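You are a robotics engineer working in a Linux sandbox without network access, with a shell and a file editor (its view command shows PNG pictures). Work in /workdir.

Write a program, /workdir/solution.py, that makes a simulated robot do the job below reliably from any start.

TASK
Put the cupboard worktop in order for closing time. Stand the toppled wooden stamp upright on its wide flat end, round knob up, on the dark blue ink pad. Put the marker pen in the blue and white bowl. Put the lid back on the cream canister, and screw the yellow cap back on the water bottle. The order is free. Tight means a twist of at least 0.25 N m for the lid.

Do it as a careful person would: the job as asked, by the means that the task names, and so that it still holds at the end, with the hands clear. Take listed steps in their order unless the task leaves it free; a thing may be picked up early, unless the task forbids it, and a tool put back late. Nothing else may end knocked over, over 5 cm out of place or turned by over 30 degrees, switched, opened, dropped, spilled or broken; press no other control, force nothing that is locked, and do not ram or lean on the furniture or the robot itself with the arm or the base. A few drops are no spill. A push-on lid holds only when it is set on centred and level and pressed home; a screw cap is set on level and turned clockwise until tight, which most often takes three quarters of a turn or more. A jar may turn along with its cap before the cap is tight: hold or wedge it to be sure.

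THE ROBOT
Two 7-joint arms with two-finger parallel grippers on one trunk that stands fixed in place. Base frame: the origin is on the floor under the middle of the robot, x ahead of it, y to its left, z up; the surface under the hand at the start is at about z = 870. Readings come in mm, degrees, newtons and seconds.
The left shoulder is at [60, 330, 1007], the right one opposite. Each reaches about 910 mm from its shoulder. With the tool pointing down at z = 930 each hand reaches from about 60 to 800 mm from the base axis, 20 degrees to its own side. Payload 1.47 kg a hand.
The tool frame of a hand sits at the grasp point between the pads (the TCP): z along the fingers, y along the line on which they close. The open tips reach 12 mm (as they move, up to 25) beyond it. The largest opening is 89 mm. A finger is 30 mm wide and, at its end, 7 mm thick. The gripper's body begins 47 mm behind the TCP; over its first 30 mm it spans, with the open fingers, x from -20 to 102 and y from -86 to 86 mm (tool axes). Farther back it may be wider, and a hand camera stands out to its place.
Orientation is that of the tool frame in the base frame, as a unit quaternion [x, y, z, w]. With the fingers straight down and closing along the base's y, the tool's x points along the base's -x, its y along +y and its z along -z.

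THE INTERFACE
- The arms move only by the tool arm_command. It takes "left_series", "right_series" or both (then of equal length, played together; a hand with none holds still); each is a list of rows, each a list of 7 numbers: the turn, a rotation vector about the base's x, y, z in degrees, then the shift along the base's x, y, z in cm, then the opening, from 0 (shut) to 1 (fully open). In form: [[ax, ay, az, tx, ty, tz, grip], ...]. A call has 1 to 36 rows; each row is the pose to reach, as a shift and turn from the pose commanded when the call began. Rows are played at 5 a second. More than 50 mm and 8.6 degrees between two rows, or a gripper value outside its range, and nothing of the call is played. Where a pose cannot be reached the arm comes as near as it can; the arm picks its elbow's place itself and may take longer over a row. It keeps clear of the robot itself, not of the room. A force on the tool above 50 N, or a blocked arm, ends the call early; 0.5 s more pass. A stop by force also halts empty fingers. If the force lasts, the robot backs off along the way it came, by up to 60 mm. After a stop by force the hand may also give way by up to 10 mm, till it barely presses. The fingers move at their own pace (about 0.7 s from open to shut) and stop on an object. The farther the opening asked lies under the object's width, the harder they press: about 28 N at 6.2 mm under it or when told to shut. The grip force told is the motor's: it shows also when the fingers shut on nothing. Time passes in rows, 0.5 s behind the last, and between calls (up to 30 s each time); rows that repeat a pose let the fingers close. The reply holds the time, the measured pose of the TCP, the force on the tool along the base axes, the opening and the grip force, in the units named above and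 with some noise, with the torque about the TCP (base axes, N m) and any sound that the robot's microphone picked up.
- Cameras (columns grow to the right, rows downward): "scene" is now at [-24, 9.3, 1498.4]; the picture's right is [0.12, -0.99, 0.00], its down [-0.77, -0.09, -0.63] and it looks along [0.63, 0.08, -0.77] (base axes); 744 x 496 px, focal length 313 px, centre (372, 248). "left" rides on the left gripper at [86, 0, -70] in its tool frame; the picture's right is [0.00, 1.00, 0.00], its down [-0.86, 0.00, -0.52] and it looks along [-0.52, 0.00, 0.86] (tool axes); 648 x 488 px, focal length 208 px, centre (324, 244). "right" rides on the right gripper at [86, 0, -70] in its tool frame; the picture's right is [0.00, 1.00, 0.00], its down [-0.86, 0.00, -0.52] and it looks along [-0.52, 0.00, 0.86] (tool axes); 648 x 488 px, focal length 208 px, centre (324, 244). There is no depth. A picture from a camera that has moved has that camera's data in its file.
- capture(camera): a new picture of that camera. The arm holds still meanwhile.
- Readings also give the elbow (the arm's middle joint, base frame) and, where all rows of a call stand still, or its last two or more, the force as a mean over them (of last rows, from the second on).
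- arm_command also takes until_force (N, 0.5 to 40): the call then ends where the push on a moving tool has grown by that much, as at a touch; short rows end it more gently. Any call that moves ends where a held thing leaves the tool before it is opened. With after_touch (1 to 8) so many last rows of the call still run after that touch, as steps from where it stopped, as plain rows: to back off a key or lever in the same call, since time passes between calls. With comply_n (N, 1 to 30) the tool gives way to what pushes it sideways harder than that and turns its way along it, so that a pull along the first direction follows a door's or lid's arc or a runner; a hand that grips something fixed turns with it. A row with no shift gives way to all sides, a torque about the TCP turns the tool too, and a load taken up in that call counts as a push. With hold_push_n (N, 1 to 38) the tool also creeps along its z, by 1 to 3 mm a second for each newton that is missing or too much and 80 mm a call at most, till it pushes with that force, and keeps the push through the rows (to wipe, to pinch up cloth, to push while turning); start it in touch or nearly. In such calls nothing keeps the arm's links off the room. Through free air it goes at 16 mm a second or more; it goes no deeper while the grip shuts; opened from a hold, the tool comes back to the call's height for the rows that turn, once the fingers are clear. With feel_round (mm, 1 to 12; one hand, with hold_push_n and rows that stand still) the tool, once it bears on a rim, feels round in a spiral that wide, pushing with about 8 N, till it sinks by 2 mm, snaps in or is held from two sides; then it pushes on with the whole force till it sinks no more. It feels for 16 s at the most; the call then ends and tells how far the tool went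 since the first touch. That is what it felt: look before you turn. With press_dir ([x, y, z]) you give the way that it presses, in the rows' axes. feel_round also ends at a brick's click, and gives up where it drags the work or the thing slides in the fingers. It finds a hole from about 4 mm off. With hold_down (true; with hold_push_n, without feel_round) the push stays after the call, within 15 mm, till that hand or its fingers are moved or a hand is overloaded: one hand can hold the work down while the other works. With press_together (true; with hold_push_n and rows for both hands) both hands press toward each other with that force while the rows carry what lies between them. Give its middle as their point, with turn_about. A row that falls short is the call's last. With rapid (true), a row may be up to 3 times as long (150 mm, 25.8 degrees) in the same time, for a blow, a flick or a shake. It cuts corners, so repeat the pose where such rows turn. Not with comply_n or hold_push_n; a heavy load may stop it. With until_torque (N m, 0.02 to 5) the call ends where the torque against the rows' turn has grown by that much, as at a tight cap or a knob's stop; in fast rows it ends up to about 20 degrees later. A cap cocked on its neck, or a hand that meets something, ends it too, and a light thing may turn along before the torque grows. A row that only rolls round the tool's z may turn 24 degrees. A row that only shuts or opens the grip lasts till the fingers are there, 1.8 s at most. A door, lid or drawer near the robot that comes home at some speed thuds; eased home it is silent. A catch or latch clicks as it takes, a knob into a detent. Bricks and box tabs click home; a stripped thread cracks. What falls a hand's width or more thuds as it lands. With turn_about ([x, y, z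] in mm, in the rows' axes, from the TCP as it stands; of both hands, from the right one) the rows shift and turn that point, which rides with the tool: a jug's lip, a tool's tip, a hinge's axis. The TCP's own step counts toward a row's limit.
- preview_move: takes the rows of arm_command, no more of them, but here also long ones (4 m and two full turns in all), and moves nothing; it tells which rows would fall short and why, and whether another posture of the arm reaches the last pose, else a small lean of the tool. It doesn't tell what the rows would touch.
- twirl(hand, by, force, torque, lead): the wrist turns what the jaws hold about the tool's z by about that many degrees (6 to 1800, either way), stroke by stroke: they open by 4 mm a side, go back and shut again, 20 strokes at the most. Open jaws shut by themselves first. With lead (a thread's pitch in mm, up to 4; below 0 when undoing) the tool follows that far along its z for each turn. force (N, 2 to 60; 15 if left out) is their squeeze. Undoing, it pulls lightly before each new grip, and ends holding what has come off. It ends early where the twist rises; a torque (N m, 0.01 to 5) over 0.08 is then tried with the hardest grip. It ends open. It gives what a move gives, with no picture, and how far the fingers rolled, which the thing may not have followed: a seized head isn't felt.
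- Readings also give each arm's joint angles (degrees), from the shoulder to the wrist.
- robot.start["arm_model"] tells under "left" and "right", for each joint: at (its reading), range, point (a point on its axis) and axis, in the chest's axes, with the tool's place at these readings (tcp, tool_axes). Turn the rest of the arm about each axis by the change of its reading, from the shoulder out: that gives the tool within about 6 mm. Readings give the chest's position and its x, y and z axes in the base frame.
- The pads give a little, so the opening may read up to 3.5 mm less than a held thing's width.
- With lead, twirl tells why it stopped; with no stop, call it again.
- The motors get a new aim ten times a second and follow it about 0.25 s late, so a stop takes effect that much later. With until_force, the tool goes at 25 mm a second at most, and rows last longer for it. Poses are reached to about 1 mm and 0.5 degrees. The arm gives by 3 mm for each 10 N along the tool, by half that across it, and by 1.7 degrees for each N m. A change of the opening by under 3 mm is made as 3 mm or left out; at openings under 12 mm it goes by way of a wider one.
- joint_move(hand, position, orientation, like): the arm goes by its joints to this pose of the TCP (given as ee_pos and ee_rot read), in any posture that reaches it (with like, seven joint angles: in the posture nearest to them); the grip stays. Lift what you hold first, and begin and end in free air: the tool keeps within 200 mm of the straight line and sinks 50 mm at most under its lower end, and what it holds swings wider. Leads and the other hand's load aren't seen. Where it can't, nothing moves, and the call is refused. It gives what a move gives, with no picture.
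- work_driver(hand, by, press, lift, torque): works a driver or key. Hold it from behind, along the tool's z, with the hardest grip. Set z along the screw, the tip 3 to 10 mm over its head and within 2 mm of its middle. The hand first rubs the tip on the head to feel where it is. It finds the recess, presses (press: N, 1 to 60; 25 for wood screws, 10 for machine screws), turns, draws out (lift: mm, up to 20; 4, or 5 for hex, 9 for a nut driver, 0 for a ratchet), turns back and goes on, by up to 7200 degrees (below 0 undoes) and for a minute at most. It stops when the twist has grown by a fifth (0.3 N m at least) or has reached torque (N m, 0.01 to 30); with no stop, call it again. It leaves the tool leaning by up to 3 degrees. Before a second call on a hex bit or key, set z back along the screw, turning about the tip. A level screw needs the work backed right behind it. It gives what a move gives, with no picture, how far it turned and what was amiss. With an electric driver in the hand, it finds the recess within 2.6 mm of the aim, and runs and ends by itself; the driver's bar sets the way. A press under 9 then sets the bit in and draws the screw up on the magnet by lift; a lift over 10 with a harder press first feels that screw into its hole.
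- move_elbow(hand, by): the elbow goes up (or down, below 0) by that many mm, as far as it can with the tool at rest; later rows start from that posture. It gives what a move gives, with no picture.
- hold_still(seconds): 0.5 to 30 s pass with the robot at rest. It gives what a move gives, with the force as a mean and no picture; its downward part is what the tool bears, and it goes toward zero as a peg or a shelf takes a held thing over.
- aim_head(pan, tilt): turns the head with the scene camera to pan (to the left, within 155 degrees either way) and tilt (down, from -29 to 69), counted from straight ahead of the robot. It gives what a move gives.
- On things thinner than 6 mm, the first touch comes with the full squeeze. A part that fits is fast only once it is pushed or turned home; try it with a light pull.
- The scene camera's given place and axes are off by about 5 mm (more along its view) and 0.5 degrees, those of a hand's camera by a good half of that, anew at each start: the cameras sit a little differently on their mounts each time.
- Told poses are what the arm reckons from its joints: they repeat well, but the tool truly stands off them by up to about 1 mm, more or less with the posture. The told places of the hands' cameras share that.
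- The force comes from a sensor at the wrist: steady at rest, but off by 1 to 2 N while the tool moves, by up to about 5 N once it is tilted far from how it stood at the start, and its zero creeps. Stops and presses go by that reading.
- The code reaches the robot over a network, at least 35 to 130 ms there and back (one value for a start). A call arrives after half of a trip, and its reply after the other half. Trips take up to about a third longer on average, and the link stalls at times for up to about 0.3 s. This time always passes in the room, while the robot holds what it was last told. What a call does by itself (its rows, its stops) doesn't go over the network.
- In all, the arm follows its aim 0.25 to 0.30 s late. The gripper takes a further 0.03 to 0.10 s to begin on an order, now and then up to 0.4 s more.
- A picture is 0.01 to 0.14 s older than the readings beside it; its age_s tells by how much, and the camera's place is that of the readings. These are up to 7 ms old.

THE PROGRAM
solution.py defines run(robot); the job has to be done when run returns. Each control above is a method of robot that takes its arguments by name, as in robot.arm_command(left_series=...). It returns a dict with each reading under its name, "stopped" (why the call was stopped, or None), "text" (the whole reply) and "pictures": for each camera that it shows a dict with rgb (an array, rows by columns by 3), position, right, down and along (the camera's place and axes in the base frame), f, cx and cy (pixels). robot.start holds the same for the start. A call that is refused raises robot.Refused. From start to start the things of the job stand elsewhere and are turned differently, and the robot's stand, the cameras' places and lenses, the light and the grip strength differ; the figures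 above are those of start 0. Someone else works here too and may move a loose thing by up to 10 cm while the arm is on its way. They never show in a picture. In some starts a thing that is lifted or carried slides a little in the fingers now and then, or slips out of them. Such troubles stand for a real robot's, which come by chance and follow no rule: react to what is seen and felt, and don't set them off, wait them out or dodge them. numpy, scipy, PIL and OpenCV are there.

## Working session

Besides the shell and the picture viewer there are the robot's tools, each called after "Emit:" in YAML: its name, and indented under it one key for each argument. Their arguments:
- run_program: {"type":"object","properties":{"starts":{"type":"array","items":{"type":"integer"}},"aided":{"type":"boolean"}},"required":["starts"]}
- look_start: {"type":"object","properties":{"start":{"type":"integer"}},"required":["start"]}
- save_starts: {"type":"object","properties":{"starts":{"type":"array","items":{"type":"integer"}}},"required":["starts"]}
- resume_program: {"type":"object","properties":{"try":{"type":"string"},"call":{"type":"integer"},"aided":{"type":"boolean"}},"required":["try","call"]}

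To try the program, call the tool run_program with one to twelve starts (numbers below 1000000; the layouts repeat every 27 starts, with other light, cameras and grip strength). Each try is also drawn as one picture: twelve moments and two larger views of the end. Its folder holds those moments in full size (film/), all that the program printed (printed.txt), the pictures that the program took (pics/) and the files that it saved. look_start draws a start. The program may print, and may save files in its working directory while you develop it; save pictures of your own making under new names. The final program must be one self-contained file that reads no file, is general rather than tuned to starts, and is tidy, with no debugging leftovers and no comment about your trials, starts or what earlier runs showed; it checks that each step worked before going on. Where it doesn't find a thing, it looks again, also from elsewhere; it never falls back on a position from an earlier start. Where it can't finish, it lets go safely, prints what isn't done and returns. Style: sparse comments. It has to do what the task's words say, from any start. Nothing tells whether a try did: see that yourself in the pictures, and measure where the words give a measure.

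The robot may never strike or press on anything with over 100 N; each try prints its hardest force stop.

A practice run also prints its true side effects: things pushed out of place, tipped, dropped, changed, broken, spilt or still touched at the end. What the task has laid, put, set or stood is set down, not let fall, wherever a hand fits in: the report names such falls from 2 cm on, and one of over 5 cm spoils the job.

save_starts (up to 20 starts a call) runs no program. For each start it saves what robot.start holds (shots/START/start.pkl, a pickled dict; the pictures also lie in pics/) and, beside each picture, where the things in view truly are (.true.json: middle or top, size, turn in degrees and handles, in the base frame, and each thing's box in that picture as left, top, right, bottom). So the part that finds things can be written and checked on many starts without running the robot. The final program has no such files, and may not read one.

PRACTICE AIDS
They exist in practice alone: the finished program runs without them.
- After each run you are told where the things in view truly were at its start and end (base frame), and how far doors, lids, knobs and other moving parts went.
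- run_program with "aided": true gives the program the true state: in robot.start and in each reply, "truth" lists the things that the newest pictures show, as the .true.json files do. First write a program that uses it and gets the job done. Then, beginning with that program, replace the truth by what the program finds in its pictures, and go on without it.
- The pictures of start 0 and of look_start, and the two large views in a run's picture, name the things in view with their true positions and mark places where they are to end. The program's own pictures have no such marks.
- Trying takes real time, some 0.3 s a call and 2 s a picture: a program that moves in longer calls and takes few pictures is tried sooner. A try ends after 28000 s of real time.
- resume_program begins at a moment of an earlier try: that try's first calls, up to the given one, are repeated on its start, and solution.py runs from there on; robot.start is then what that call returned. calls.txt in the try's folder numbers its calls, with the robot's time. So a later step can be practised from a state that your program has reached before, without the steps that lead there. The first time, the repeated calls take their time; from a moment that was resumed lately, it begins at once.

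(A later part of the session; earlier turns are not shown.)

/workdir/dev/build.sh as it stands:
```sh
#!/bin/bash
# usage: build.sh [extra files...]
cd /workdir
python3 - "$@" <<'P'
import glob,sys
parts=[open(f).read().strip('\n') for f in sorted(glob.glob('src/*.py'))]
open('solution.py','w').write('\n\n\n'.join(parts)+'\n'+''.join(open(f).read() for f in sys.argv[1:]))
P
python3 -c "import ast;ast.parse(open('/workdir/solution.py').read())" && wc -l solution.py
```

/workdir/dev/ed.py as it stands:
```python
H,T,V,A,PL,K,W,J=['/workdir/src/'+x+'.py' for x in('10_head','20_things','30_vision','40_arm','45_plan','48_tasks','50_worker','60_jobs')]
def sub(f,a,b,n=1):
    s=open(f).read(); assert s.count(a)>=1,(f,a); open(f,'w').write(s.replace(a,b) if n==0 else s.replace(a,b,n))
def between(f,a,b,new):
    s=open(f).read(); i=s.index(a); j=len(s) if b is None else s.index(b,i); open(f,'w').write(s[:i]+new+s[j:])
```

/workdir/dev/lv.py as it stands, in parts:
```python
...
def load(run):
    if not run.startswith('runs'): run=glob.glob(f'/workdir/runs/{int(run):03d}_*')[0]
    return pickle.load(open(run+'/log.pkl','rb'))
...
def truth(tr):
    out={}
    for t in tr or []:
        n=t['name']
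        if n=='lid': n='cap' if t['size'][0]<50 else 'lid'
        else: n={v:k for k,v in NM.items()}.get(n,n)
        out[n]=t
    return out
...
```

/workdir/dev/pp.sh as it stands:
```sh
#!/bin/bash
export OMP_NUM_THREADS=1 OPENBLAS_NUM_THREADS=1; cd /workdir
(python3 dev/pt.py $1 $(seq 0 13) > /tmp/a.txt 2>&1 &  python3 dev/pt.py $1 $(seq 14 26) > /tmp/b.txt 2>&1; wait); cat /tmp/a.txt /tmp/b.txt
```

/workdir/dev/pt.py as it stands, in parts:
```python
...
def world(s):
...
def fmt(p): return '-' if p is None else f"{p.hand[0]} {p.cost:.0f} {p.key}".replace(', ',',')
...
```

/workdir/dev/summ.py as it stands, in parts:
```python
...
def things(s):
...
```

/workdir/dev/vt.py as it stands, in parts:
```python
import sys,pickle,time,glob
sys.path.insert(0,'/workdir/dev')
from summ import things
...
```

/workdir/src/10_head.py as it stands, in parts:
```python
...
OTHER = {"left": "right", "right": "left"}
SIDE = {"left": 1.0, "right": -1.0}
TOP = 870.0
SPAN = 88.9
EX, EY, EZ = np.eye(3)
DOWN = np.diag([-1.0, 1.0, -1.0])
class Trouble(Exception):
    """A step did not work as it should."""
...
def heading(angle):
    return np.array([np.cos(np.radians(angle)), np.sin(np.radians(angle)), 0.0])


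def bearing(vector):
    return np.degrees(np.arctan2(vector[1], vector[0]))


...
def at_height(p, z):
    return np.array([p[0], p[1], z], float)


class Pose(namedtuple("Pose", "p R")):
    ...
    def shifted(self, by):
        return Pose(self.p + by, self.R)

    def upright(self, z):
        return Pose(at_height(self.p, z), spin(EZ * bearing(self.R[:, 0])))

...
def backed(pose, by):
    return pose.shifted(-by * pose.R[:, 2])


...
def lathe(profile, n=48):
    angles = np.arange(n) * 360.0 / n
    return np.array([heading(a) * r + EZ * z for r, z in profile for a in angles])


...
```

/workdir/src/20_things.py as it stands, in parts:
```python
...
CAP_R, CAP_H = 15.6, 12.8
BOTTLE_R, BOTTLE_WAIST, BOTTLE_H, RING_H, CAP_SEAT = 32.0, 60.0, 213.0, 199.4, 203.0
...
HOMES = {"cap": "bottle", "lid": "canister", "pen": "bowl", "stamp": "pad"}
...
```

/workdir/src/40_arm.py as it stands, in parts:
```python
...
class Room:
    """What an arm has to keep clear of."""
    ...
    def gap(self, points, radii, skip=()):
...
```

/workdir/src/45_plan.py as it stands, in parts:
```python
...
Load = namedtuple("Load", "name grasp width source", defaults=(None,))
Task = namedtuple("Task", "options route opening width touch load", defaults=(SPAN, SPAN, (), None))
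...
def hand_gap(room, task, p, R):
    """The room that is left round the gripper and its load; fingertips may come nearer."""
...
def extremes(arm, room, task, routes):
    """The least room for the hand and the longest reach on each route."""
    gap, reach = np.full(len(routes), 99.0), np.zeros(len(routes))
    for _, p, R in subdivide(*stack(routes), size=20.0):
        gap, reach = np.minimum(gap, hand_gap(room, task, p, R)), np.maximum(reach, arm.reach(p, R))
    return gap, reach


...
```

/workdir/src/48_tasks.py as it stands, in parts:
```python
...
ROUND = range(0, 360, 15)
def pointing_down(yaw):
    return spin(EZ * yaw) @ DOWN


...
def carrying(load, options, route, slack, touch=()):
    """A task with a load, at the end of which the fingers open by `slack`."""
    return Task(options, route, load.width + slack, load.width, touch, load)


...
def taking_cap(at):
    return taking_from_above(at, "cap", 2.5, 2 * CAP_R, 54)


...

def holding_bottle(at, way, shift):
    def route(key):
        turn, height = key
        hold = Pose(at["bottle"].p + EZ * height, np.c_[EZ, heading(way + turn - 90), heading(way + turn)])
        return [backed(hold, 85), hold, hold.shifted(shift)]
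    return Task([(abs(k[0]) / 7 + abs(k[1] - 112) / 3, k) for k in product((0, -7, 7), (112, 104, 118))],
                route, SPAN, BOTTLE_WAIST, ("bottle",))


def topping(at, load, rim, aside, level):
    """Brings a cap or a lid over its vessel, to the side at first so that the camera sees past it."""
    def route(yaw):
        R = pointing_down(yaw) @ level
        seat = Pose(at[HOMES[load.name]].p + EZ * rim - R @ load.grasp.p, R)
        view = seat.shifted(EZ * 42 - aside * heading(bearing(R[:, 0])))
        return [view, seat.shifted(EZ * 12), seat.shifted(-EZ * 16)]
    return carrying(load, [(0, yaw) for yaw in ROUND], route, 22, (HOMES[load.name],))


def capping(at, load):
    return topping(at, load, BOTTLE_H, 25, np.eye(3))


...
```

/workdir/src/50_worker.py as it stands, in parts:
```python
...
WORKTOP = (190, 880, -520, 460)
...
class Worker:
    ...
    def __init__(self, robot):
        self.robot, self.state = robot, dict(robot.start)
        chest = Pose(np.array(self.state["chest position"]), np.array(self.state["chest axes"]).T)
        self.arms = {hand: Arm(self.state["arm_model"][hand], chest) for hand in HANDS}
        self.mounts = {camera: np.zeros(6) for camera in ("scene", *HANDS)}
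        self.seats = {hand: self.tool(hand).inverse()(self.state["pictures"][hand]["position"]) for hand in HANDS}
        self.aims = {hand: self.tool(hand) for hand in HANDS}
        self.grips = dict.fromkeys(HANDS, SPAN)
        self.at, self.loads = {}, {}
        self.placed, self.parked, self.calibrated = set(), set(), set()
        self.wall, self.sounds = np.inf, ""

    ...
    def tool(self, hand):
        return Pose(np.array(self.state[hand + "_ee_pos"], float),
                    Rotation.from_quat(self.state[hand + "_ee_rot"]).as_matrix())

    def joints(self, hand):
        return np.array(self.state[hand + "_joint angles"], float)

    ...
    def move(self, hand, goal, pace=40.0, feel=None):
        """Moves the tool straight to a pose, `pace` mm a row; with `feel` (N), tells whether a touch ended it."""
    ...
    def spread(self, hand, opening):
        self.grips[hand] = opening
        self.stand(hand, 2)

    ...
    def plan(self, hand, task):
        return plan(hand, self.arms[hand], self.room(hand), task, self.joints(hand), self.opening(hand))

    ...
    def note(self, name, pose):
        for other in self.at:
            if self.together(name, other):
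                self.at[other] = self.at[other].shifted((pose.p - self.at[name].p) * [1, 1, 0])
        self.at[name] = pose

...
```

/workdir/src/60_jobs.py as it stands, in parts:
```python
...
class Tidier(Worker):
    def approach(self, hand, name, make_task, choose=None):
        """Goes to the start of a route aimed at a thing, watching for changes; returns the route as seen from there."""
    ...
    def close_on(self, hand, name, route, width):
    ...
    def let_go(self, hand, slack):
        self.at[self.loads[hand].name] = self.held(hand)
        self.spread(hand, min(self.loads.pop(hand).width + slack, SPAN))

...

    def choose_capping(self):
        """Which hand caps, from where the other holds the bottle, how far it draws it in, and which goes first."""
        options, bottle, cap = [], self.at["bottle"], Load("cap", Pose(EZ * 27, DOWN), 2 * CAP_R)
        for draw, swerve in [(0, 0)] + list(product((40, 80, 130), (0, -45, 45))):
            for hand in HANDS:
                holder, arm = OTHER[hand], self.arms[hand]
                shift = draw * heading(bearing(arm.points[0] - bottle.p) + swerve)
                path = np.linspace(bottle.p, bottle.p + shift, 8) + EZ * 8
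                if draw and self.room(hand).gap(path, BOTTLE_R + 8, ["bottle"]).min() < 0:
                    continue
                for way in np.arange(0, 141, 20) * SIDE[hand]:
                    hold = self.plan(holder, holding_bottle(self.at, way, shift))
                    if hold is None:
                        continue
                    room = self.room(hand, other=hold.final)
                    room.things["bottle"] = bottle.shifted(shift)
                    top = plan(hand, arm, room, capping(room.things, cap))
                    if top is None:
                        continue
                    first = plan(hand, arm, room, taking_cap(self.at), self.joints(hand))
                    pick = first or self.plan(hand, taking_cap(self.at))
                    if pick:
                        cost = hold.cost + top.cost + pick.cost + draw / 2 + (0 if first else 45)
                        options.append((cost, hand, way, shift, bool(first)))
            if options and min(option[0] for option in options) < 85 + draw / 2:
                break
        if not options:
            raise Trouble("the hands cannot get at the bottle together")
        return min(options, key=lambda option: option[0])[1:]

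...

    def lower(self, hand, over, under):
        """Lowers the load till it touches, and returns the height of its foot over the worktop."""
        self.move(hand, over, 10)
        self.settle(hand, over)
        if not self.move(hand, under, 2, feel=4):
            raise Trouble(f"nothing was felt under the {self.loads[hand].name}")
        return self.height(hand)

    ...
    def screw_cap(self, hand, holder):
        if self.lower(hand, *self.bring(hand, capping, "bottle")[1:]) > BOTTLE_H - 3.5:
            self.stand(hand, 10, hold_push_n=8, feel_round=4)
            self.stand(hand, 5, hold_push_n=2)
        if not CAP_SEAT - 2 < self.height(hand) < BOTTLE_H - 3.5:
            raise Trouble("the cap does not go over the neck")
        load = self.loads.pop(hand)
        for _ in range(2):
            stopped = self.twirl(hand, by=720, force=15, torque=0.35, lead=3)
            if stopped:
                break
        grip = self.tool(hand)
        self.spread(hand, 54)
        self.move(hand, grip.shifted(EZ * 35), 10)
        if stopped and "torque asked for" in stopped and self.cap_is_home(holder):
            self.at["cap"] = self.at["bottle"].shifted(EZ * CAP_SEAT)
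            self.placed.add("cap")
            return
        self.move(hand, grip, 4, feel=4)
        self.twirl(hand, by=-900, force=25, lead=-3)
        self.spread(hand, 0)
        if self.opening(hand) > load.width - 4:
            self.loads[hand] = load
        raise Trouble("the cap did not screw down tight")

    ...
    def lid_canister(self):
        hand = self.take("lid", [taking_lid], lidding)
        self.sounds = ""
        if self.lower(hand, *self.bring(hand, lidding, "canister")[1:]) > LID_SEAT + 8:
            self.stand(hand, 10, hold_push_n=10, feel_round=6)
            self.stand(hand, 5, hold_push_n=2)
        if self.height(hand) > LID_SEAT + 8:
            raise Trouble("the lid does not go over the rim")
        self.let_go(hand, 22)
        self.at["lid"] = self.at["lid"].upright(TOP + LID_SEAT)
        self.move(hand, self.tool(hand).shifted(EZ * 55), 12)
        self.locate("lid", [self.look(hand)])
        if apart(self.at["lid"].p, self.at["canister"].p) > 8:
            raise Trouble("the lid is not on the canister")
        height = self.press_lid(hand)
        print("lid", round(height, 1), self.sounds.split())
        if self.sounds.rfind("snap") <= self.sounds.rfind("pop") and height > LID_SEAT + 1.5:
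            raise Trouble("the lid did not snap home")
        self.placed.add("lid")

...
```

View /tmp/m.png

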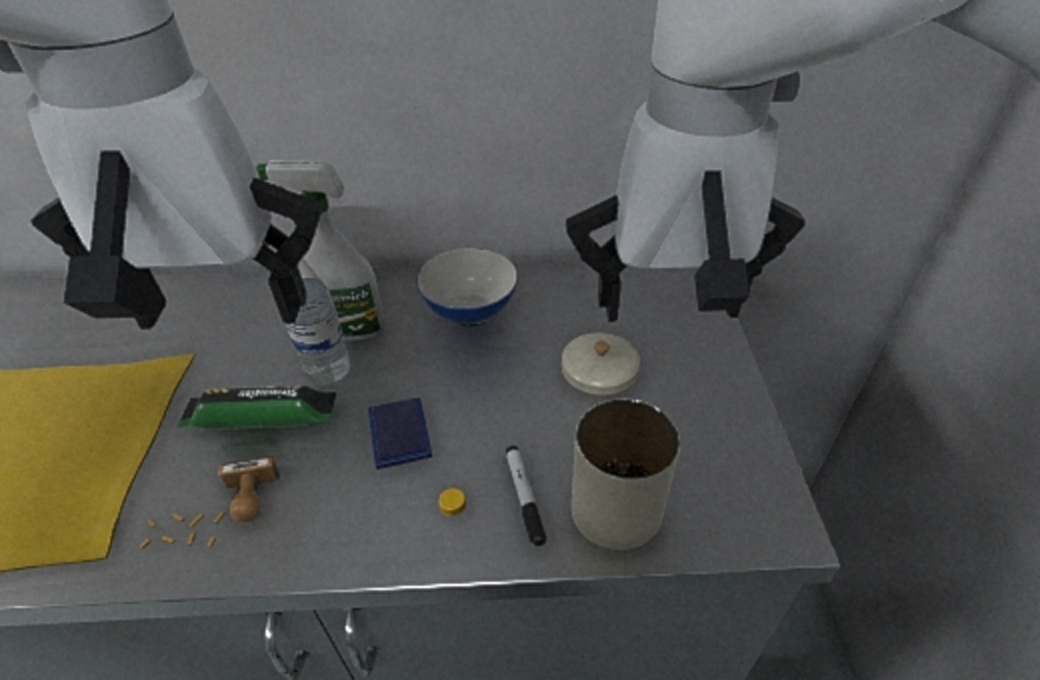

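```bash
cd /workdir && python3 - <<'P'
import sys; sys.path.insert(0,'/workdir/dev')
from ed import *
sub(K,'''        return [backed(hold, 85), hold, hold.shifted(shift)]
''','''        return [backed(hold, 85), hold, *(hold.shifted(step) for step in hop(shift))]
''')
sub(K,'''def holding_bottle(''','''def hop(shift):
    """The steps of a shift along the top, lifted on the way by as much as its z says."""
    return shift * EZ, shift, shift * [1, 1, 0]


def holding_bottle(''')
sub(K,"return carrying(load, [(0, yaw) for yaw in ROUND], route, 22, (HOMES[load.name],))","return carrying(load, [(0, yaw) for yaw in ROUND], route, 15, (HOMES[load.name],))")
between(J,'    def choose_capping','    def lower','''    def bottle_shifts(self, hand):
        """Shifts that leave room to turn the cap with this hand, the least first."""
        bottle, room = self.at["bottle"], Room(self.at)
        turns = np.array([pointing_down(yaw) for yaw in ROUND])
        for draw, swerve in [(0, 0)] + list(product((35, 70, 110, 160, 210), (0, -35, 35, -70, 70))):
            shift = draw * heading(bearing(self.arms[hand].points[0] - bottle.p) + swerve)
            path = np.linspace(bottle.p, bottle.p + shift, 12)
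            lifts = [lift for lift in (4, 22, 66) if room.gap(path + EZ * (lift + 40), 43, ["bottle"]).min() > 0
                     and room.gap(path[:, None] + lathe([(BOTTLE_R, lift)], 12), 2, ["bottle"]).min() > 0]
            landing = room.gap(path[-1] + lathe([(BOTTLE_R, 5), (0, 5)], 12), 8, ["bottle"]).min()
            sweep = hand_gap(room, Task([], None, 46, 46, ("bottle",)), np.tile(path[-1] + EZ * 230, (24, 1)), turns)
            if sweep.min() > 0 and not draw:
                yield shift
            elif sweep.min() > 0 and lifts and landing > 0 and WORKTOP[0] + 70 < path[-1, 0] and abs(path[-1, 1]) < 330:
                yield shift + EZ * lifts[0]

    def choose_capping(self):
        """Which hand caps, from where the other holds the bottle, how it shifts it, and whether it goes first."""
        options, cap = [], Load("cap", Pose(EZ * 27, DOWN), 2 * CAP_R)
        trials = [(np.linalg.norm(s[:2]) / 3 + s[2] / 2 + 20 * s.any(), hand, s)
                  for hand in HANDS for s in self.bottle_shifts(hand)]
        for effort, hand, shift in sorted(trials, key=lambda trial: trial[0]):
            if options and min(option[0] for option in options) < 60 + effort:
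                break
            for way in np.arange(0, 141, 20) * SIDE[hand]:
                hold = self.plan(OTHER[hand], holding_bottle(self.at, way, shift))
                if hold is None:
                    continue
                arm, room = self.arms[hand], self.room(hand, other=hold.final)
                room.things["bottle"] = self.at["bottle"].shifted(shift * [1, 1, 0])
                top = plan(hand, arm, room, capping(room.things, cap))
                first = top and plan(hand, arm, room, taking_cap(self.at), self.joints(hand))
                pick = first or (top and self.plan(hand, taking_cap(self.at)))
                if pick:
                    cost = hold.cost + top.cost + pick.cost + effort + (0 if first else 45)
                    options.append((cost, hand, way, shift, bool(first)))
        if not options:
            raise Trouble("the hands cannot get at the bottle together")
        return min(options, key=lambda option: option[0])[1:]

    def shift_bottle(self, hand, shift):
        if np.linalg.norm(shift[:2]) > 5:
            start = self.tool(hand)
            up, across, down = (start.shifted(step) for step in hop(shift))
            self.move(hand, up, 6)
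            self.move(hand, across, 8)
            self.move(hand, down.shifted(-EZ * 3), 3, feel=3)
            self.note("bottle", self.at["bottle"].shifted(shift * [1, 1, 0]))

    def hold_bottle(self, hand, way, shift):
        route = self.approach(hand, "bottle", lambda: holding_bottle(self.at, way, shift))
        self.close_on(hand, "bottle", route, BOTTLE_WAIST)
        self.bottle_lift = shift[2]
        self.shift_bottle(hand, shift)

    def release_bottle(self, hand):
        self.shift_bottle(hand, at_height(self.loads[hand].source.p - self.tool(hand).p, self.bottle_lift))
        self.let_go(hand, SPAN)
        self.at["bottle"] = self.at["bottle"].upright(TOP)
        self.move(hand, backed(self.tool(hand), 85), 15)

''')
sub(J,"self.spread(hand, 54)","self.spread(hand, 46)")
sub(J,"self.let_go(hand, 22)","self.let_go(hand, 20)")
sub(W,'self.wall, self.sounds = np.inf, ""','self.wall, self.sounds, self.bottle_lift = np.inf, "", 0.0')
P
python3 - <<'P'
import pickle,numpy as np
from scipy.spatial.transform import Rotation as R
m=pickle.load(open('/tmp/w12.pkl','rb')); m['spray']=(np.array([720,221,870.]),R.from_rotvec([0,0,-90],degrees=True).as_matrix()); pickle.dump(m,open('/tmp/w12.pkl','wb'))
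P
dev/build.sh dev/log.py; dev/pp.sh cap | sed 's/np.float64//; s/array//' | awk '{printf "%s; ",$0}'; for s in 0 2 3 8; do python3 dev/lv.py runs/019_start$s t 0 20 | grep "spray\|roll"; done
```

```text
1668 solution.py
0 ('left', (120.0), ([-0.,  0.,  0.]), True) 2s; 1 ('left', (100.0), ([-0.,  0.,  0.]), True) 2s; 2 ('right', (-100.0), ([-0., -0.,  0.]), True) 2s; 3 ('right', (-60.0), ([-0., -0.,  0.]), True) 2s; 4 ('left', (120.0), ([-0.,  0.,  0.]), True) 2s; 5 ('left', (120.0), ([-0.,  0.,  0.]), True) 1s; 6 ('right', (-100.0), ([-0., -0.,  0.]), True) 3s; 7 ('left', (100.0), ([-0.,  0.,  0.]), True) 2s; 8 ('right', (-100.0), ([-0., -0.,  0.]), True) 6s; 9 ('left', (120.0), ([-0.,  0.,  0.]), True) 2s; 10 ('left', (100.0), ([-0.,  0.,  0.]), True) 2s; 11 ('left', (60.0), ([-0.,  0.,  0.]), True) 2s; 12 the hands cannot get at the bottle together 7s; 13 ('left', (100.0), ([-29.2,  19.3,   4. ]), True) 4s; 14 ('left', (140.0), ([-0.,  0.,  0.]), True) 2s; 15 ('right', (-80.0), ([-0., -0.,  0.]), True) 5s; 16 ('left', (140.0), ([-0.,  0.,  0.]), True) 2s; 17 ('left', (20.0), ([-0.,  0.,  0.]), True) 3s; 18 ('left', (140.0), ([-0.,  0.,  0.]), True) 3s; 19 ('right', (-140.0), ([-0., -0.,  0.]), True) 6s; 20 ('left', (140.0), ([-0.,  0.,  0.]), True) 2s; 21 ('left', (120.0), ([-0.,  0.,  0.]), True) 2s; 22 ('left', (120.0), ([-0.,  0.,  0.]), True) 2s; 23 ('left', (120.0), ([-0.,  0.,  0.]), True) 1s; 24 ('left', (120.0), ([-16.3,  31. ,   4. ]), True) 4s; 25 ('left', (80.0), ([-0.,  0.,  0.]), True) 2s; 26 ('right', (-80.0), ([-0., -0.,  0.]), True) 5s;        roll [442.  279.5 896. ] err [-2.  -0.5  0. ]
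       spray [ 575.  121. 1005.] err [-13.   0.   0.]
       roll [442. 221. 896.] err [-2. -9.  0.]
       spray [ 576.5   71.  1005. ] err [-10.5   0.    0. ]
       roll [534.5 227.5 896. ] err [-9.5 -2.5  0. ]
       spray [ 716.5  -30.  1005. ] err [-3.5  2.   0. ]
       roll [533. 271. 896.] err [-11.  -9.   0.]
       spray [ 670.  114. 1005.] err [-4. -7.  0.]
```

```bash
cd /workdir && cat > /tmp/t.py <<'P'
import sys; sys.path.insert(0,'/workdir/dev')
from pt import *
w=world(12)
cap=Load("cap", Pose(EZ * 27, DOWN), 2 * CAP_R)
for h in HANDS:
    for way in np.arange(-40, 141, 10) * SIDE[h]:
        t=holding_bottle(w.at,way,0*EZ); g,r=extremes(w.arms[OTHER[h]],w.room(OTHER[h]),t,[t.route(k) for _,k in t.options])
        if g.max()>2 and r.min()<642: print('  hold',OTHER[h],way,g,r.min().round(),fmt(w.plan(OTHER[h],t)))
    print(h,[s.round().tolist() for s in w.bottle_shifts(h)])
P
python3 /tmp/t.py
```

```text
  hold right -10.0 [18.  10.  24.  18.  10.  23.6 18.  10.  24. ] 621.0 -
  hold right 0.0 [18. 10. 24. 18. 10. 24. 18. 10. 24.] 594.0 -
  hold right 10.0 [18.  10.  24.  18.  10.  24.  18.  10.  23.3] 576.0 -
  hold right 20.0 [18.  10.  21.8 18.  10.  24.  18.1 10.1 18.6] 568.0 -
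  hold right 30.0 [17.5 10.7 17.5 18.  10.  20.4 13.4 13.4 13.4] 568.0 -
  hold right 40.0 [11.7 11.7 11.7 15.9 11.9 15.9  8.2  8.2  8.2] 569.0 -
  hold right 50.0 [ 6.8  6.8  6.8 10.1 10.1 10.1  4.   4.   4. ] 570.0 r 58 (7,118)
  hold right 60.0 [-0.  -0.  -0.   5.7  5.7  5.7 -9.1 -9.1 -9.1] 568.0 -
left [[-8.0, 34.0, 4.0], [-16.0, -31.0, 4.0], [-31.0, -63.0, 22.0], [-94.0, -188.0, 22.0]]
  hold left 40.0 [11.7 11.7 11.7 15.9 11.9 15.9  8.2  8.2  8.2] 355.0 l 18 (-7,112)
  hold left 30.0 [17.5 10.7 17.5 18.  10.  20.4 13.4 13.4 13.4] 332.0 l 17 (0,112)
  hold left 20.0 [18.  10.  21.8 18.  10.  24.  18.1 10.1 18.6] 321.0 l 18 (7,112)
  hold left 10.0 [18.  10.  24.  18.  10.  24.  18.  10.  23.3] 321.0 -
  hold left -0.0 [18. 10. 24. 18. 10. 24. 18. 10. 24.] 322.0 -
  hold left -10.0 [18.  10.  24.  18.  10.  23.6 18.  10.  24. ] 324.0 -
  hold left -20.0 [17.1  9.8 22.8 14.9  7.2 20.7 18.  10.  24. ] 322.0 l 23 (-7,118)
  hold left -30.0 [14.1  6.2 20.  13.   5.  16.7 16.2  8.7 21.9] 321.0 l 21 (0,118)
  hold left -40.0 [13.   5.  15.2 11.7  4.  12.7 13.4  5.5 19.2] 327.0 l 21 (0,118)
  hold left -50.0 [10.4  2.4 12.3  9.6  2.   9.6 13.   5.  13.9] 346.0 l 21 (0,118)
  hold left -60.0 [ 6.8  2.2  6.8  1.9  1.9  1.9 10.   2.  11.9] 376.0 l 22 (7,118)
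  hold left -70.0 [1.5 1.5 1.5 0.8 0.8 0.8 4.1 3.  4.1] 413.0 l 42 (7,112)
right [[-6.0, -35.0, 4.0], [-11.0, -69.0, 4.0], [-17.0, -109.0, 4.0], [-25.0, -158.0, 4.0], [-206.0, -40.0, 66.0], [-33.0, -207.0, 4.0]]
```

```bash
cd /workdir && python3 - <<'P'
import sys; sys.path.insert(0,'/workdir/dev')
from ed import *
sub(J,"product((35, 70, 110, 160, 210), (0, -35, 35, -70, 70))","product((35, 70, 110, 160, 210, 260, 310), (0, -15, 15, -35, 35, -70, 70))")
sub(J,'''        for draw, swerve in [(0, 0)] + list(product((35, 70, 110, 160, 210, 260, 310), (0, -15, 15, -35, 35, -70, 70))):
''','''        for draw, swerve in [(0, 0), *product((35, 70, 110, 160, 210, 260, 310), (0, -15, 15, -35, 35, -70, 70))]:
''')
P
dev/build.sh dev/log.py; python3 dev/pt.py cap 12 13 24
```

```text
1668 solution.py
12 ('right', np.float64(-60.0), array([-126.5, -227.1,   66. ]), False) 20s
13 ('left', np.float64(100.0), array([-29.2,  19.3,   4. ]), True) 4s
24 ('left', np.float64(120.0), array([-25.9,  23.5,   4. ]), True) 5s
```

Emit:
run_program:
  starts: [1,8,11,12,13,14,24,26]
  aided: true

```text
start 1: the program ran to its end; ended at 1230 s after 674 calls; force stops 0; side effects: gram tin tipped; gram tin/cap on the floor; spilled 87 ml or g; gram tin was pushed out of place; something was spilt; picture: runs/020_start1/film.png
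truly, at the start (base frame, mm): rubber stamp middle [427.0, 271.0, 886.0], turned 96.0 degrees; ink pad middle [398.0, 192.0, 876.0], turned -51.0 degrees; water bottle middle [599.0, 122.0, 976.0], turned -177.0 degrees; canister middle [497.0, -316.0, 937.0], turned 73.0 degrees; marker pen middle [558.0, -110.0, 879.0], turned -89.0 degrees; cereal bowl middle [761.0, -56.0, 904.0], turned 26.0 degrees; lid middle [466.0, -50.0, 876.0], turned 90.0 degrees
truly, at the end (base frame, mm): rubber stamp middle [396.0, 191.0, 922.0], turned -42.0 degrees; ink pad middle [396.0, 191.0, 876.0], turned -51.0 degrees; water bottle middle [599.0, 123.0, 976.0], turned 180.0 degrees; canister middle [475.0, -439.0, 53.0], turned 0.0 degrees; marker pen middle [773.0, -38.0, 919.0], turned 60.0 degrees; cereal bowl middle [761.0, -56.0, 904.0], turned 26.0 degrees; roll of bin bags middle [544.0, 280.0, 896.0], turned 90.0 degrees; microfibre cloth middle [499.0, 571.0, 873.0], its own corners [[673.0, 411.0, 873.0], [658.0, 734.0, 873.0], [335.0, 725.0, 874.0], [350.0, 402.0, 873.0]], 100% lying open
truly, parts that move: spray bottle trigger turns from 0 (shut) to 20 (open) degrees: -0 at the start, -0 to -0 on the way, -0 at the end; right store cupboard door turns from 0 (shut) to 108 (open) degrees: 0 at the start, 0 to 0 on the way, 0 at the end
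cap 1.9 1.9 {'bottle': np.float64(0.4918032786885246), 'cap': np.float64(0.5405405405405406)}
Trouble: the cap did not screw down tight.
cap 2.1 2.2 {'bottle': np.float64(0.4918032786885246), 'cap': np.float64(0.5526315789473685)}
Trouble: the cap did not screw down tight.
lid 120.5 ['snap', 'pop', 'snap']
pen 484
Trouble: the stamp met something over the pad.
Trouble: the right arm has no free way back.
Trouble: the right arm has no free way back.
Trouble: neither hand can bring the stamp to its place.
Trouble: the hand could not be set over the bottle.
Trouble: the hand could not be set over the bottle.
Trouble: neither hand can bring the stamp to its place.
Trouble: the pad is not where it was.
Trouble: the hand could not be set over the bottle.
stamp 8.090467212462613 [-4.87587451e-03  1.51459510e+00  1.30000000e+01] 0.0
Not done: the cap is not on or in the bottle.

start 8: the program ran to its end; ended at 285 s after 151 calls; force stops 0; side effects: none; picture: runs/020_start8/film.png
truly, at the start (base frame, mm): rubber stamp middle [423.0, 263.0, 886.0], turned 105.0 degrees; ink pad middle [396.0, 200.0, 876.0], turned 6.0 degrees; water bottle middle [387.0, 53.0, 976.0], turned -58.0 degrees; canister middle [426.0, -306.0, 937.0], turned -148.0 degrees; marker pen middle [447.0, -113.0, 879.0], turned -90.0 degrees; cereal bowl middle [644.0, -27.0, 904.0], turned -92.0 degrees; spray bottle trigger middle [674.0, 157.0, 1095.0], turned to -0.0 degrees (shut 0.0, open 20.0); lid middle [354.0, -50.0, 876.0], turned 90.0 degrees; spray bottle middle [674.0, 121.0, 1005.0], turned -90.0 degrees; roll of bin bags middle [544.0, 280.0, 896.0], turned 90.0 degrees; lid middle [574.0, -250.0, 892.0], turned 90.0 degrees
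truly, at the end (base frame, mm): rubber stamp middle [395.0, 199.0, 922.0], turned -174.0 degrees; ink pad middle [396.0, 200.0, 876.0], turned 6.0 degrees; water bottle middle [386.0, 53.0, 976.0], turned -58.0 degrees; canister middle [426.0, -306.0, 937.0], turned -148.0 degrees; marker pen middle [656.0, -20.0, 923.0], turned -150.0 degrees; cereal bowl middle [644.0, -27.0, 904.0], turned -91.0 degrees; lid middle [426.0, -306.0, 1013.0], turned 90.0 degrees; spray bottle trigger middle [674.0, 157.0, 1095.0], turned to -0.0 degrees (shut 0.0, open 20.0); lid middle [386.0, 53.0, 1080.0], turned -24.0 degrees; roll of bin bags middle [544.0, 280.0, 896.0], turned 90.0 degrees; microfibre cloth middle [499.0, 571.0, 873.0], its own corners [[673.0, 410.0, 873.0], [658.0, 734.0, 873.0], [335.0, 725.0, 874.0], [350.0, 402.0, 873.0]], 100% lying open
truly, parts that move: spray bottle trigger turns from 0 (shut) to 20 (open) degrees: -0 at the start, -0 to -0 on the way, -0 at the end; right store cupboard door turns from 0 (shut) to 108 (open) degrees: 0 at the start, 0 to 0 on the way, 0 at the end
cap 0.2 0.6 {'bottle': np.float64(0.819672131147541), 'cap': np.float64(0.6721311475409836)}
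lid 120.7 ['snap']
pen 424
stamp 15.504016477924097 [-0.48049178  0.91907362 13.        ] 1.2074182697257333e-06

start 11: the program ran to its end; ended at 734 s after 442 calls; force stops 0; side effects: none; picture: runs/020_start11/film.png
truly, at the start (base frame, mm): rubber stamp middle [398.0, 257.0, 886.0], turned 142.0 degrees; ink pad middle [395.0, 185.0, 876.0], turned -159.0 degrees; water bottle middle [511.0, -27.0, 976.0], turned 25.0 degrees; canister middle [477.0, -393.0, 937.0], turned -82.0 degrees; marker pen middle [350.0, -159.0, 879.0], turned -65.0 degrees; cereal bowl middle [735.0, -190.0, 904.0], turned -87.0 degrees; lid middle [350.0, -17.0, 876.0], turned 90.0 degrees; spray bottle trigger middle [670.0, 190.0, 1095.0], turned to -0.0 degrees (shut 0.0, open 20.0); roll of bin bags middle [494.0, 230.0, 896.0], turned 90.0 degrees
truly, at the end (base frame, mm): rubber stamp middle [398.0, 257.0, 886.0], turned 142.0 degrees; ink pad middle [395.0, 185.0, 876.0], turned -159.0 degrees; water bottle middle [509.0, -27.0, 976.0], turned 25.0 degrees; canister middle [477.0, -393.0, 937.0], turned -82.0 degrees; marker pen middle [744.0, -180.0, 923.0], turned -134.0 degrees; cereal bowl middle [735.0, -190.0, 904.0], turned -87.0 degrees; lid middle [477.0, -393.0, 1012.0], turned 75.0 degrees; spray bottle trigger middle [670.0, 190.0, 1095.0], turned to -0.0 degrees (shut 0.0, open 20.0); microfibre cloth middle [449.0, 521.0, 873.0], its own corners [[623.0, 360.0, 873.0], [608.0, 684.0, 873.0], [285.0, 675.0, 874.0], [300.0, 352.0, 873.0]], 100% lying open; roll of bin bags middle [494.0, 230.0, 896.0], turned 90.0 degrees
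truly, parts that move: spray bottle trigger turns from 0 (shut) to 20 (open) degrees: -0 at the start, -0 to -0 on the way, -0 at the end; right store cupboard door turns from 0 (shut) to 108 (open) degrees: 0 at the start, 0 to 0 on the way, 0 at the end
Trouble: the cap slipped out of the fingers.
Trouble: the bottle is not where it was.
lid 120.2 ['snap']
Trouble: the pen slipped out of the fingers.
pen 416
Trouble: neither hand can bring the stamp to its place.
Trouble: neither hand can bring the stamp to its place.
Trouble: the bottle is not where it was.
Trouble: the cap slipped out of the fingers.
Trouble: the bottle is not where it was.
Trouble: neither hand can bring the stamp to its place.
Trouble: neither hand can bring the stamp to its place.
Trouble: the bottle is not where it was.
Trouble: neither hand can bring the stamp to its place.
Not done: the cap is not on or in the bottle.
Not done: the stamp is not on or in the pad.

start 12: the program ran to its end; ended at 371 s after 201 calls; force stops 0; side effects: none; picture: runs/020_start12/film.png
truly, at the start (base frame, mm): rubber stamp middle [419.0, 315.0, 886.0], turned 100.0 degrees; ink pad middle [511.0, 150.0, 876.0], turned -167.0 degrees; water bottle middle [635.0, 263.0, 976.0], turned -113.0 degrees; canister middle [382.0, -114.0, 937.0], turned 111.0 degrees; marker pen middle [405.0, -7.0, 879.0], turned -168.0 degrees; cereal bowl middle [752.0, 64.0, 904.0], turned 69.0 degrees; lid middle [400.0, 77.0, 876.0], turned 90.0 degrees; sev crumb middle [364.0, 344.0, 872.0], turned 168.0 degrees; lid middle [620.0, -123.0, 892.0], turned 90.0 degrees; sev crumb middle [369.0, 368.0, 872.0], turned 180.0 degrees; sev crumb middle [393.0, 370.0, 872.0], turned 149.0 degrees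; sev crumb middle [370.0, 393.0, 872.0], turned -114.0 degrees; spray bottle trigger middle [720.0, 284.0, 1095.0], turned to -0.0 degrees (shut 0.0, open 20.0); roll of bin bags middle [544.0, 330.0, 896.0], turned 90.0 degrees; sev crumb middle [366.0, 417.0, 872.0], turned 147.0 degrees
truly, at the end (base frame, mm): rubber stamp middle [513.0, 151.0, 922.0], turned 23.0 degrees; ink pad middle [511.0, 150.0, 876.0], turned -167.0 degrees; water bottle middle [635.0, 263.0, 976.0], turned -113.0 degrees; canister middle [383.0, -113.0, 937.0], turned 111.0 degrees; marker pen middle [765.0, 83.0, 919.0], turned 61.0 degrees; cereal bowl middle [752.0, 64.0, 904.0], turned 69.0 degrees; spray bottle trigger middle [720.0, 284.0, 1095.0], turned to -0.0 degrees (shut 0.0, open 20.0); sev crumb middle [398.0, 392.0, 872.0], turned -117.0 degrees; sev crumb middle [370.0, 393.0, 872.0], turned -114.0 degrees; sev crumb middle [393.0, 370.0, 872.0], turned 149.0 degrees; lid middle [383.0, -113.0, 1013.0], turned 105.0 degrees; roll of bin bags middle [544.0, 330.0, 896.0], turned 90.0 degrees
truly, parts that move: spray bottle trigger turns from 0 (shut) to 20 (open) degrees: -0 at the start, -0 to -0 on the way, -0 at the end; right store cupboard door turns from 0 (shut) to 108 (open) degrees: 0 at the start, 0 to 0 on the way, 0 at the end
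Trouble: the hands cannot get at the bottle together.
Trouble: no free way to the bottle.
lid 120.6 ['snap']
pen 324
stamp 16.665727890515655 [ 1.84761846 -0.34267814 13.        ] 8.537736462515939e-07
Trouble: the hands cannot get at the bottle together.
Trouble: the hands cannot get at the bottle together.
Trouble: the hands cannot get at the bottle together.
Not done: the cap is not on or in the bottle.

start 13: the program ran to its end; ended at 1244 s after 699 calls; force stops 0; side effects: stamp on the floor; picture: runs/020_start13/film.png
truly, at the start (base frame, mm): rubber stamp middle [419.0, 215.0, 886.0], turned 100.0 degrees; ink pad middle [410.0, 81.0, 876.0], turned 91.0 degrees; water bottle middle [578.0, -11.0, 976.0], turned -115.0 degrees; canister middle [447.0, -387.0, 937.0], turned 88.0 degrees; marker pen middle [452.0, -168.0, 879.0], turned 93.0 degrees; cereal bowl middle [726.0, -62.0, 904.0], turned 9.0 degrees; lid middle [400.0, -14.0, 876.0], turned 90.0 degrees; spray bottle trigger middle [720.0, 192.0, 1095.0], turned to -0.0 degrees (shut 0.0, open 20.0); roll of bin bags middle [544.0, 230.0, 896.0], turned 90.0 degrees
truly, at the end (base frame, mm): ink pad middle [411.0, 82.0, 876.0], turned 91.0 degrees; water bottle middle [578.0, -11.0, 976.0], turned -116.0 degrees; canister middle [448.0, -386.0, 937.0], turned 88.0 degrees; marker pen middle [731.0, -51.0, 924.0], turned 62.0 degrees; cereal bowl middle [726.0, -62.0, 904.0], turned 9.0 degrees; lid middle [448.0, -386.0, 1013.0], turned 74.0 degrees; spray bottle trigger middle [720.0, 192.0, 1095.0], turned to -0.0 degrees (shut 0.0, open 20.0); microfibre cloth middle [499.0, 521.0, 873.0], its own corners [[673.0, 361.0, 873.0], [658.0, 684.0,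 873.0], [335.0, 675.0, 874.0], [350.0, 352.0, 873.0]], 100% lying open; roll of bin bags middle [544.0, 230.0, 896.0], turned 90.0 degrees
truly, parts that move: spray bottle trigger turns from 0 (shut) to 20 (open) degrees: -0 at the start, -0 to -0 on the way, -0 at the end; right store cupboard door turns from 0 (shut) to 108 (open) degrees: 0 at the start, 0 to 0 on the way, 0 at the end
cap 3.1 2.1 {'bottle': np.float64(0.7213114754098361), 'cap': np.float64(0.9508196721311475)}
Trouble: the cap did not screw down tight.
cap 2.9 2.3 {'bottle': np.float64(0.6885245901639344), 'cap': np.float64(0.8852459016393442)}
Trouble: the cap did not screw down tight.
lid 121.0 ['snap']
pen 248
Trouble: the stamp met something over the pad.
Trouble: the stamp slipped out of the fingers.
Trouble: the stamp is not where it was.
Trouble: the hand could not be set over the bottle.
Trouble: the hand could not be set over the bottle.
Trouble: the stamp is not where it was.
Trouble: the stamp is not where it was.
Trouble: the hand could not be set over the bottle.
Trouble: the stamp is not where it was.
Not done: the cap is not on or in the bottle.
Not done: the stamp is not on or in the pad.

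start 14: the program ran to its end; ended at 70 s after 36 calls; force stops 0; side effects: none; picture: runs/020_start14/film.png
truly, at the start (base frame, mm): rubber stamp middle [369.0, 265.0, 886.0], turned 100.0 degrees; ink pad middle [362.0, 188.0, 876.0], turned -77.0 degrees; water bottle middle [443.0, 31.0, 976.0], turned -56.0 degrees; canister middle [299.0, -108.0, 937.0], turned 163.0 degrees; marker pen middle [538.0, 15.0, 879.0], turned -111.0 degrees; cereal bowl middle [697.0, 17.0, 904.0], turned -168.0 degrees; spray bottle trigger middle [670.0, 249.0, 1095.0], turned to -0.0 degrees (shut 0.0, open 20.0); lid middle [350.0, 43.0, 876.0], turned 90.0 degrees; roll of bin bags middle [494.0, 280.0, 896.0], turned 90.0 degrees; spray bottle middle [670.0, 213.0, 1005.0], turned -90.0 degrees
truly, at the end (base frame, mm): rubber stamp middle [369.0, 265.0, 886.0], turned 100.0 degrees; ink pad middle [362.0, 188.0, 876.0], turned -77.0 degrees; water bottle middle [443.0, 31.0, 976.0], turned -56.0 degrees; canister middle [299.0, -108.0, 937.0], turned 163.0 degrees; marker pen middle [538.0, 15.0, 879.0], turned -111.0 degrees; cereal bowl middle [697.0, 17.0, 904.0], turned -168.0 degrees; lid middle [570.0, -157.0, 892.0], turned 90.0 degrees; lid middle [350.0, 43.0, 876.0], turned 90.0 degrees; spray bottle middle [670.0, 213.0, 1005.0], turned -90.0 degrees; spray bottle trigger middle [670.0, 249.0, 1095.0], turned to -0.0 degrees (shut 0.0, open 20.0); roll of bin bags middle [494.0, 280.0, 896.0], turned 90.0 degrees; microfibre cloth middle [449.0, 571.0, 873.0], its own corners [[623.0, 410.0, 873.0], [608.0, 734.0, 873.0], [285.0, 725.0, 874.0], [300.0, 402.0, 873.0]], 100% lying open
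truly, parts that move: spray bottle trigger turns from 0 (shut) to 20 (open) degrees: -0 at the start, -0 to -0 on the way, -0 at the end
Trouble: the bottle is not where it was.
Trouble: the right arm has no free way back.
Trouble: the right hand fell short of its goal.
Trouble: the right hand fell short of its goal.
Not done: the cap is not on or in the bottle.
Not done: the lid is not on or in the canister.
Not done: the pen is not on or in the bowl.
Not done: the stamp is not on or in the pad.

start 24: the program ran to its end; ended at 310 s after 160 calls; force stops 0; side effects: none; picture: runs/020_start24/film.png
truly, at the start (base frame, mm): rubber stamp middle [419.0, 265.0, 886.0], turned 100.0 degrees; ink pad middle [408.0, 80.0, 876.0], turned -145.0 degrees; water bottle middle [615.0, 44.0, 976.0], turned 62.0 degrees; canister middle [423.0, -313.0, 937.0], turned -108.0 degrees; marker pen middle [403.0, -174.0, 879.0], turned -167.0 degrees; cereal bowl middle [798.0, -32.0, 904.0], turned 84.0 degrees; lid middle [486.0, -50.0, 876.0], turned 90.0 degrees
truly, at the end (base frame, mm): rubber stamp middle [411.0, 82.0, 922.0], turned 35.0 degrees; ink pad middle [408.0, 80.0, 876.0], turned -145.0 degrees; water bottle middle [616.0, 44.0, 976.0], turned 62.0 degrees; canister middle [424.0, -313.0, 937.0], turned -108.0 degrees; marker pen middle [815.0, -18.0, 919.0], turned 43.0 degrees; cereal bowl middle [798.0, -32.0, 904.0], turned 84.0 degrees; lid middle [424.0, -313.0, 1013.0], turned 90.0 degrees; roll of bin bags middle [544.0, 280.0, 896.0], turned 90.0 degrees; microfibre cloth middle [499.0, 571.0, 873.0], its own corners [[673.0, 410.0, 873.0], [658.0, 734.0, 873.0], [335.0, 725.0, 874.0], [350.0, 402.0, 873.0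]], 100% lying open
truly, parts that move: spray bottle trigger turns from 0 (shut) to 20 (open) degrees: -0 at the start, -0 to -0 on the way, -0 at the end; right store cupboard door turns from 0 (shut) to 108 (open) degrees: 0 at the start, 0 to 0 on the way, 0 at the end
cap 0.2 2.3 {'bottle': np.float64(0.7049180327868853), 'cap': np.float64(0.5348837209302325)}
lid 120.4 ['snap']
pen 272
stamp 13.535589325418528 [ 0.11930956 -0.43046765 13.        ] 0.0

start 26: the program ran to its end; ended at 325 s after 177 calls; force stops 0; side effects: none; picture: runs/020_start26/film.png
truly, at the start (base frame, mm): rubber stamp middle [420.0, 216.0, 897.0], turned 97.0 degrees; ink pad middle [413.0, 198.0, 876.0], turned -83.0 degrees; water bottle middle [388.0, 33.0, 976.0], turned -159.0 degrees; canister middle [426.0, -243.0, 937.0], turned -84.0 degrees; marker pen middle [450.0, -144.0, 879.0], turned -180.0 degrees; cereal bowl middle [657.0, -95.0, 904.0], turned 77.0 degrees; lid middle [350.0, -54.0, 876.0], turned 90.0 degrees; spray bottle trigger middle [670.0, 153.0, 1095.0], turned to -0.0 degrees (shut 0.0, open 20.0); lid middle [570.0, -254.0, 892.0], turned 90.0 degrees; sev crumb middle [319.0, 268.0, 872.0], turned 180.0 degrees; roll of bin bags middle [494.0, 230.0, 896.0], turned 90.0 degrees; sev crumb middle [344.0, 270.0, 872.0], turned 149.0 degrees
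truly, at the end (base frame, mm): rubber stamp middle [414.0, 197.0, 922.0], turned -61.0 degrees; ink pad middle [413.0, 198.0, 876.0], turned -83.0 degrees; water bottle middle [387.0, 33.0, 976.0], turned -163.0 degrees; canister middle [426.0, -243.0, 937.0], turned -84.0 degrees; marker pen middle [658.0, -98.0, 931.0], turned 60.0 degrees; cereal bowl middle [657.0, -95.0, 904.0], turned 77.0 degrees; lid middle [426.0, -242.0, 1012.0], turned 90.0 degrees; spray bottle trigger middle [670.0, 153.0, 1095.0], turned to -0.0 degrees (shut 0.0, open 20.0); microfibre cloth middle [449.0, 521.0, 873.0], its own corners [[623.0, 361.0, 873.0], [608.0, 684.0, 873.0], [285.0, 675.0, 874.0], [300.0, 352.0, 873.0]], 100% lying open; roll of bin bags middle [494.0, 230.0, 896.0], turned 90.0 degrees; lid middle [387.0, 33.0, 1080.0], turned -16.0 degrees
truly, parts that move: spray bottle trigger turns from 0 (shut) to 20 (open) degrees: -0 at the start, -0 to -0 on the way, -0 at the end; right store cupboard door turns from 0 (shut) to 108 (open) degrees: 0 at the start, 0 to 0 on the way, 0 at the end
cap 0.2 0.3 {'bottle': np.float64(0.819672131147541), 'cap': np.float64(0.6721311475409836)}
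lid 119.2 ['snap']
pen 544
Trouble: neither hand can bring the stamp to its place.
Trouble: neither hand can bring the stamp to its place.
stamp 20.33147144448833 [-0.40624514  0.54371301 13.        ] 1.2074182697257333e-06
```

```bash
cd /workdir && cat > dev/tl.sh <<'P'
#!/bin/bash
# compact timeline: tl.sh RUN [from to]
python3 /workdir/dev/lv.py runs/$1 t $2 $3 | grep -v "> park\|capture" | sed 's/stopped in row [0-9]* ([a-z]* hand): //; s/the force on the tool changed by as much as was asked.*; the[^{]*/TOUCH /; s/arm_com //; s/until_force/uf/; s/, / /g' | cut -c1-${W:-150}
P
chmod +x dev/tl.sh; python3 - <<'P'
import sys; sys.path.insert(0,'/workdir/dev')
from lv import *
L=load('runs/020_start1'); n=0; last={}
for e in L:
    if e['kind']=='call':
        n+=1
        for k,t in truth(e['reply'].get('truth')).items():
            if k in('canister','bottle','pad','stamp','cap'):
                c=np.array(t['centre'])
                if k in last and np.linalg.norm(c-last[k])>6 and k in('canister','bottle','pad'): print(n,k,c)
                last[k]=c
        if e['reply'].get('heard'): print(n,'heard',e['reply']['heard'])
    elif e['kind']=='trouble' and e['fn'] in('cap_bottle','stand_stamp','recover','lid_canister','put_pen_away'): print(n,e['text'])
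P
dev/tl.sh 020_start1 20 52
```

```text
65 the cap did not screw down tight
144 the cap did not screw down tight
194 heard snap
195 heard pop
200 heard snap
256 the stamp met something over the pad
257 the right arm has no free way back
258 the right arm has no free way back
288 neither hand can bring the stamp to its place
325 the hand could not be set over the bottle
327 canister [ 485. -372.  937.]
328 canister [ 474. -439.   53.]
328 heard pop, thud, thud
400 the hand could not be set over the bottle
451 neither hand can bring the stamp to its place
512 the pad is not where it was
594 the hand could not be set over the bottle
 20 t  54.1 r [613.4 39.1 1214.8] F[-1.3 -0.9 0.4] op88.8   
 23 t  57.4 r [612.9 39.6 981.5] F[-1.0 -1.2 0.4] op88.8   
      located bottle [595.9 137.9 976.5] err [-3.1 15.9  0.5]
 25 t  59.5 r [612.8 39.2 1112.6] F[-1.2 -0.5 0.0] op88.8   
 26 t  60.5 r [610.7 54.4 1111.7] F[-1.3 -0.6 -0.2] op88.8   
 29 t  63.0 r [611.2 53.9 981.6] F[-1.2 -0.9 0.5] op88.8   
      located bottle [596.4 136.6 976.5] err [-2.6 14.6  0.5]
   > close_on right bottle 60.0
 31 t  64.3 r [611.2 52.9 981.9] F[-0.9 -0.8 0.5] op88.8   
 32 t  66.0 r [601.6 107.6 981.6] F[-1.3 -0.7 0.1] op88.8   
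 33 t  68.4 r [596.6 137.0 982.3] F[-1.0 -0.7 0.3] op88.8 uf=4  
 34 t  70.5 r [596.2 136.7 982.3] F[-1.2 -0.3 0.3] op60.3   
   > take cap
   > approach left cap
 35 t  74.2 l [354.9 53.9 1270.3] F[-0.4 0.4 -0.3] op54.0   
 38 t  78.4 l [464.8 -48.5 961.9] F[-0.2 0.3 0.1] op54.0   
      located cap [465.2 -48.9 876.6] err [-0.8  1.1  0.6]
   > close_on left cap 31.2
 40 t  79.7 l [464.8 -49.2 962.1] F[0.2 0.2 0.1] op54.0   
 41 t  81.2 l [464.9 -48.9 927.0] F[-0.1 0.2 0.0] op54.0   
 42 t  83.7 l [464.9 -48.7 896.9] F[0.0 0.1 -0.1] op54.0 uf=4  
 43 t  85.0 l [464.9 -48.8 897.2] F[0.0 -0.1 0.8] op31.1   
 44 t  86.6 l [464.9 -48.6 932.4] F[-0.2 0.2 0.0] op31.1   
      load [-0.2 -0.2 27.9] [127.1 127.5   0. ] cap [464.7 -48.8 911.1] err [-0.3  0.2 -0.9] lean 0.0 0
   > screw_cap left right
   > approach left bottle
 46 t  90.2 l [413.7 -1.1 1212.9] F[-0.3 -0.2 0.0] op31.1   
 47 t  92.5 l [541.4 134.6 1212.4] F[-0.3 0.3 -0.1] op31.1   
 50 t  94.7 l [596.5 112.1 1153.0] F[-0.1 0.1 0.2] op31.1   
      load [-0.3  0.2 28.5] [127.1 127.5   0. ] cap [ 596.7  111.8 1131.1] err [-0.3  0.8 -0.9] lean 0.0 0
      located bottle [598.1 122.4 976.5] err [-0.9  0.4 -0.5]
 52 t  96.1 l [586.7 116.0 1154.0] F[0.1 0.0 0.2] op31.1   
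```

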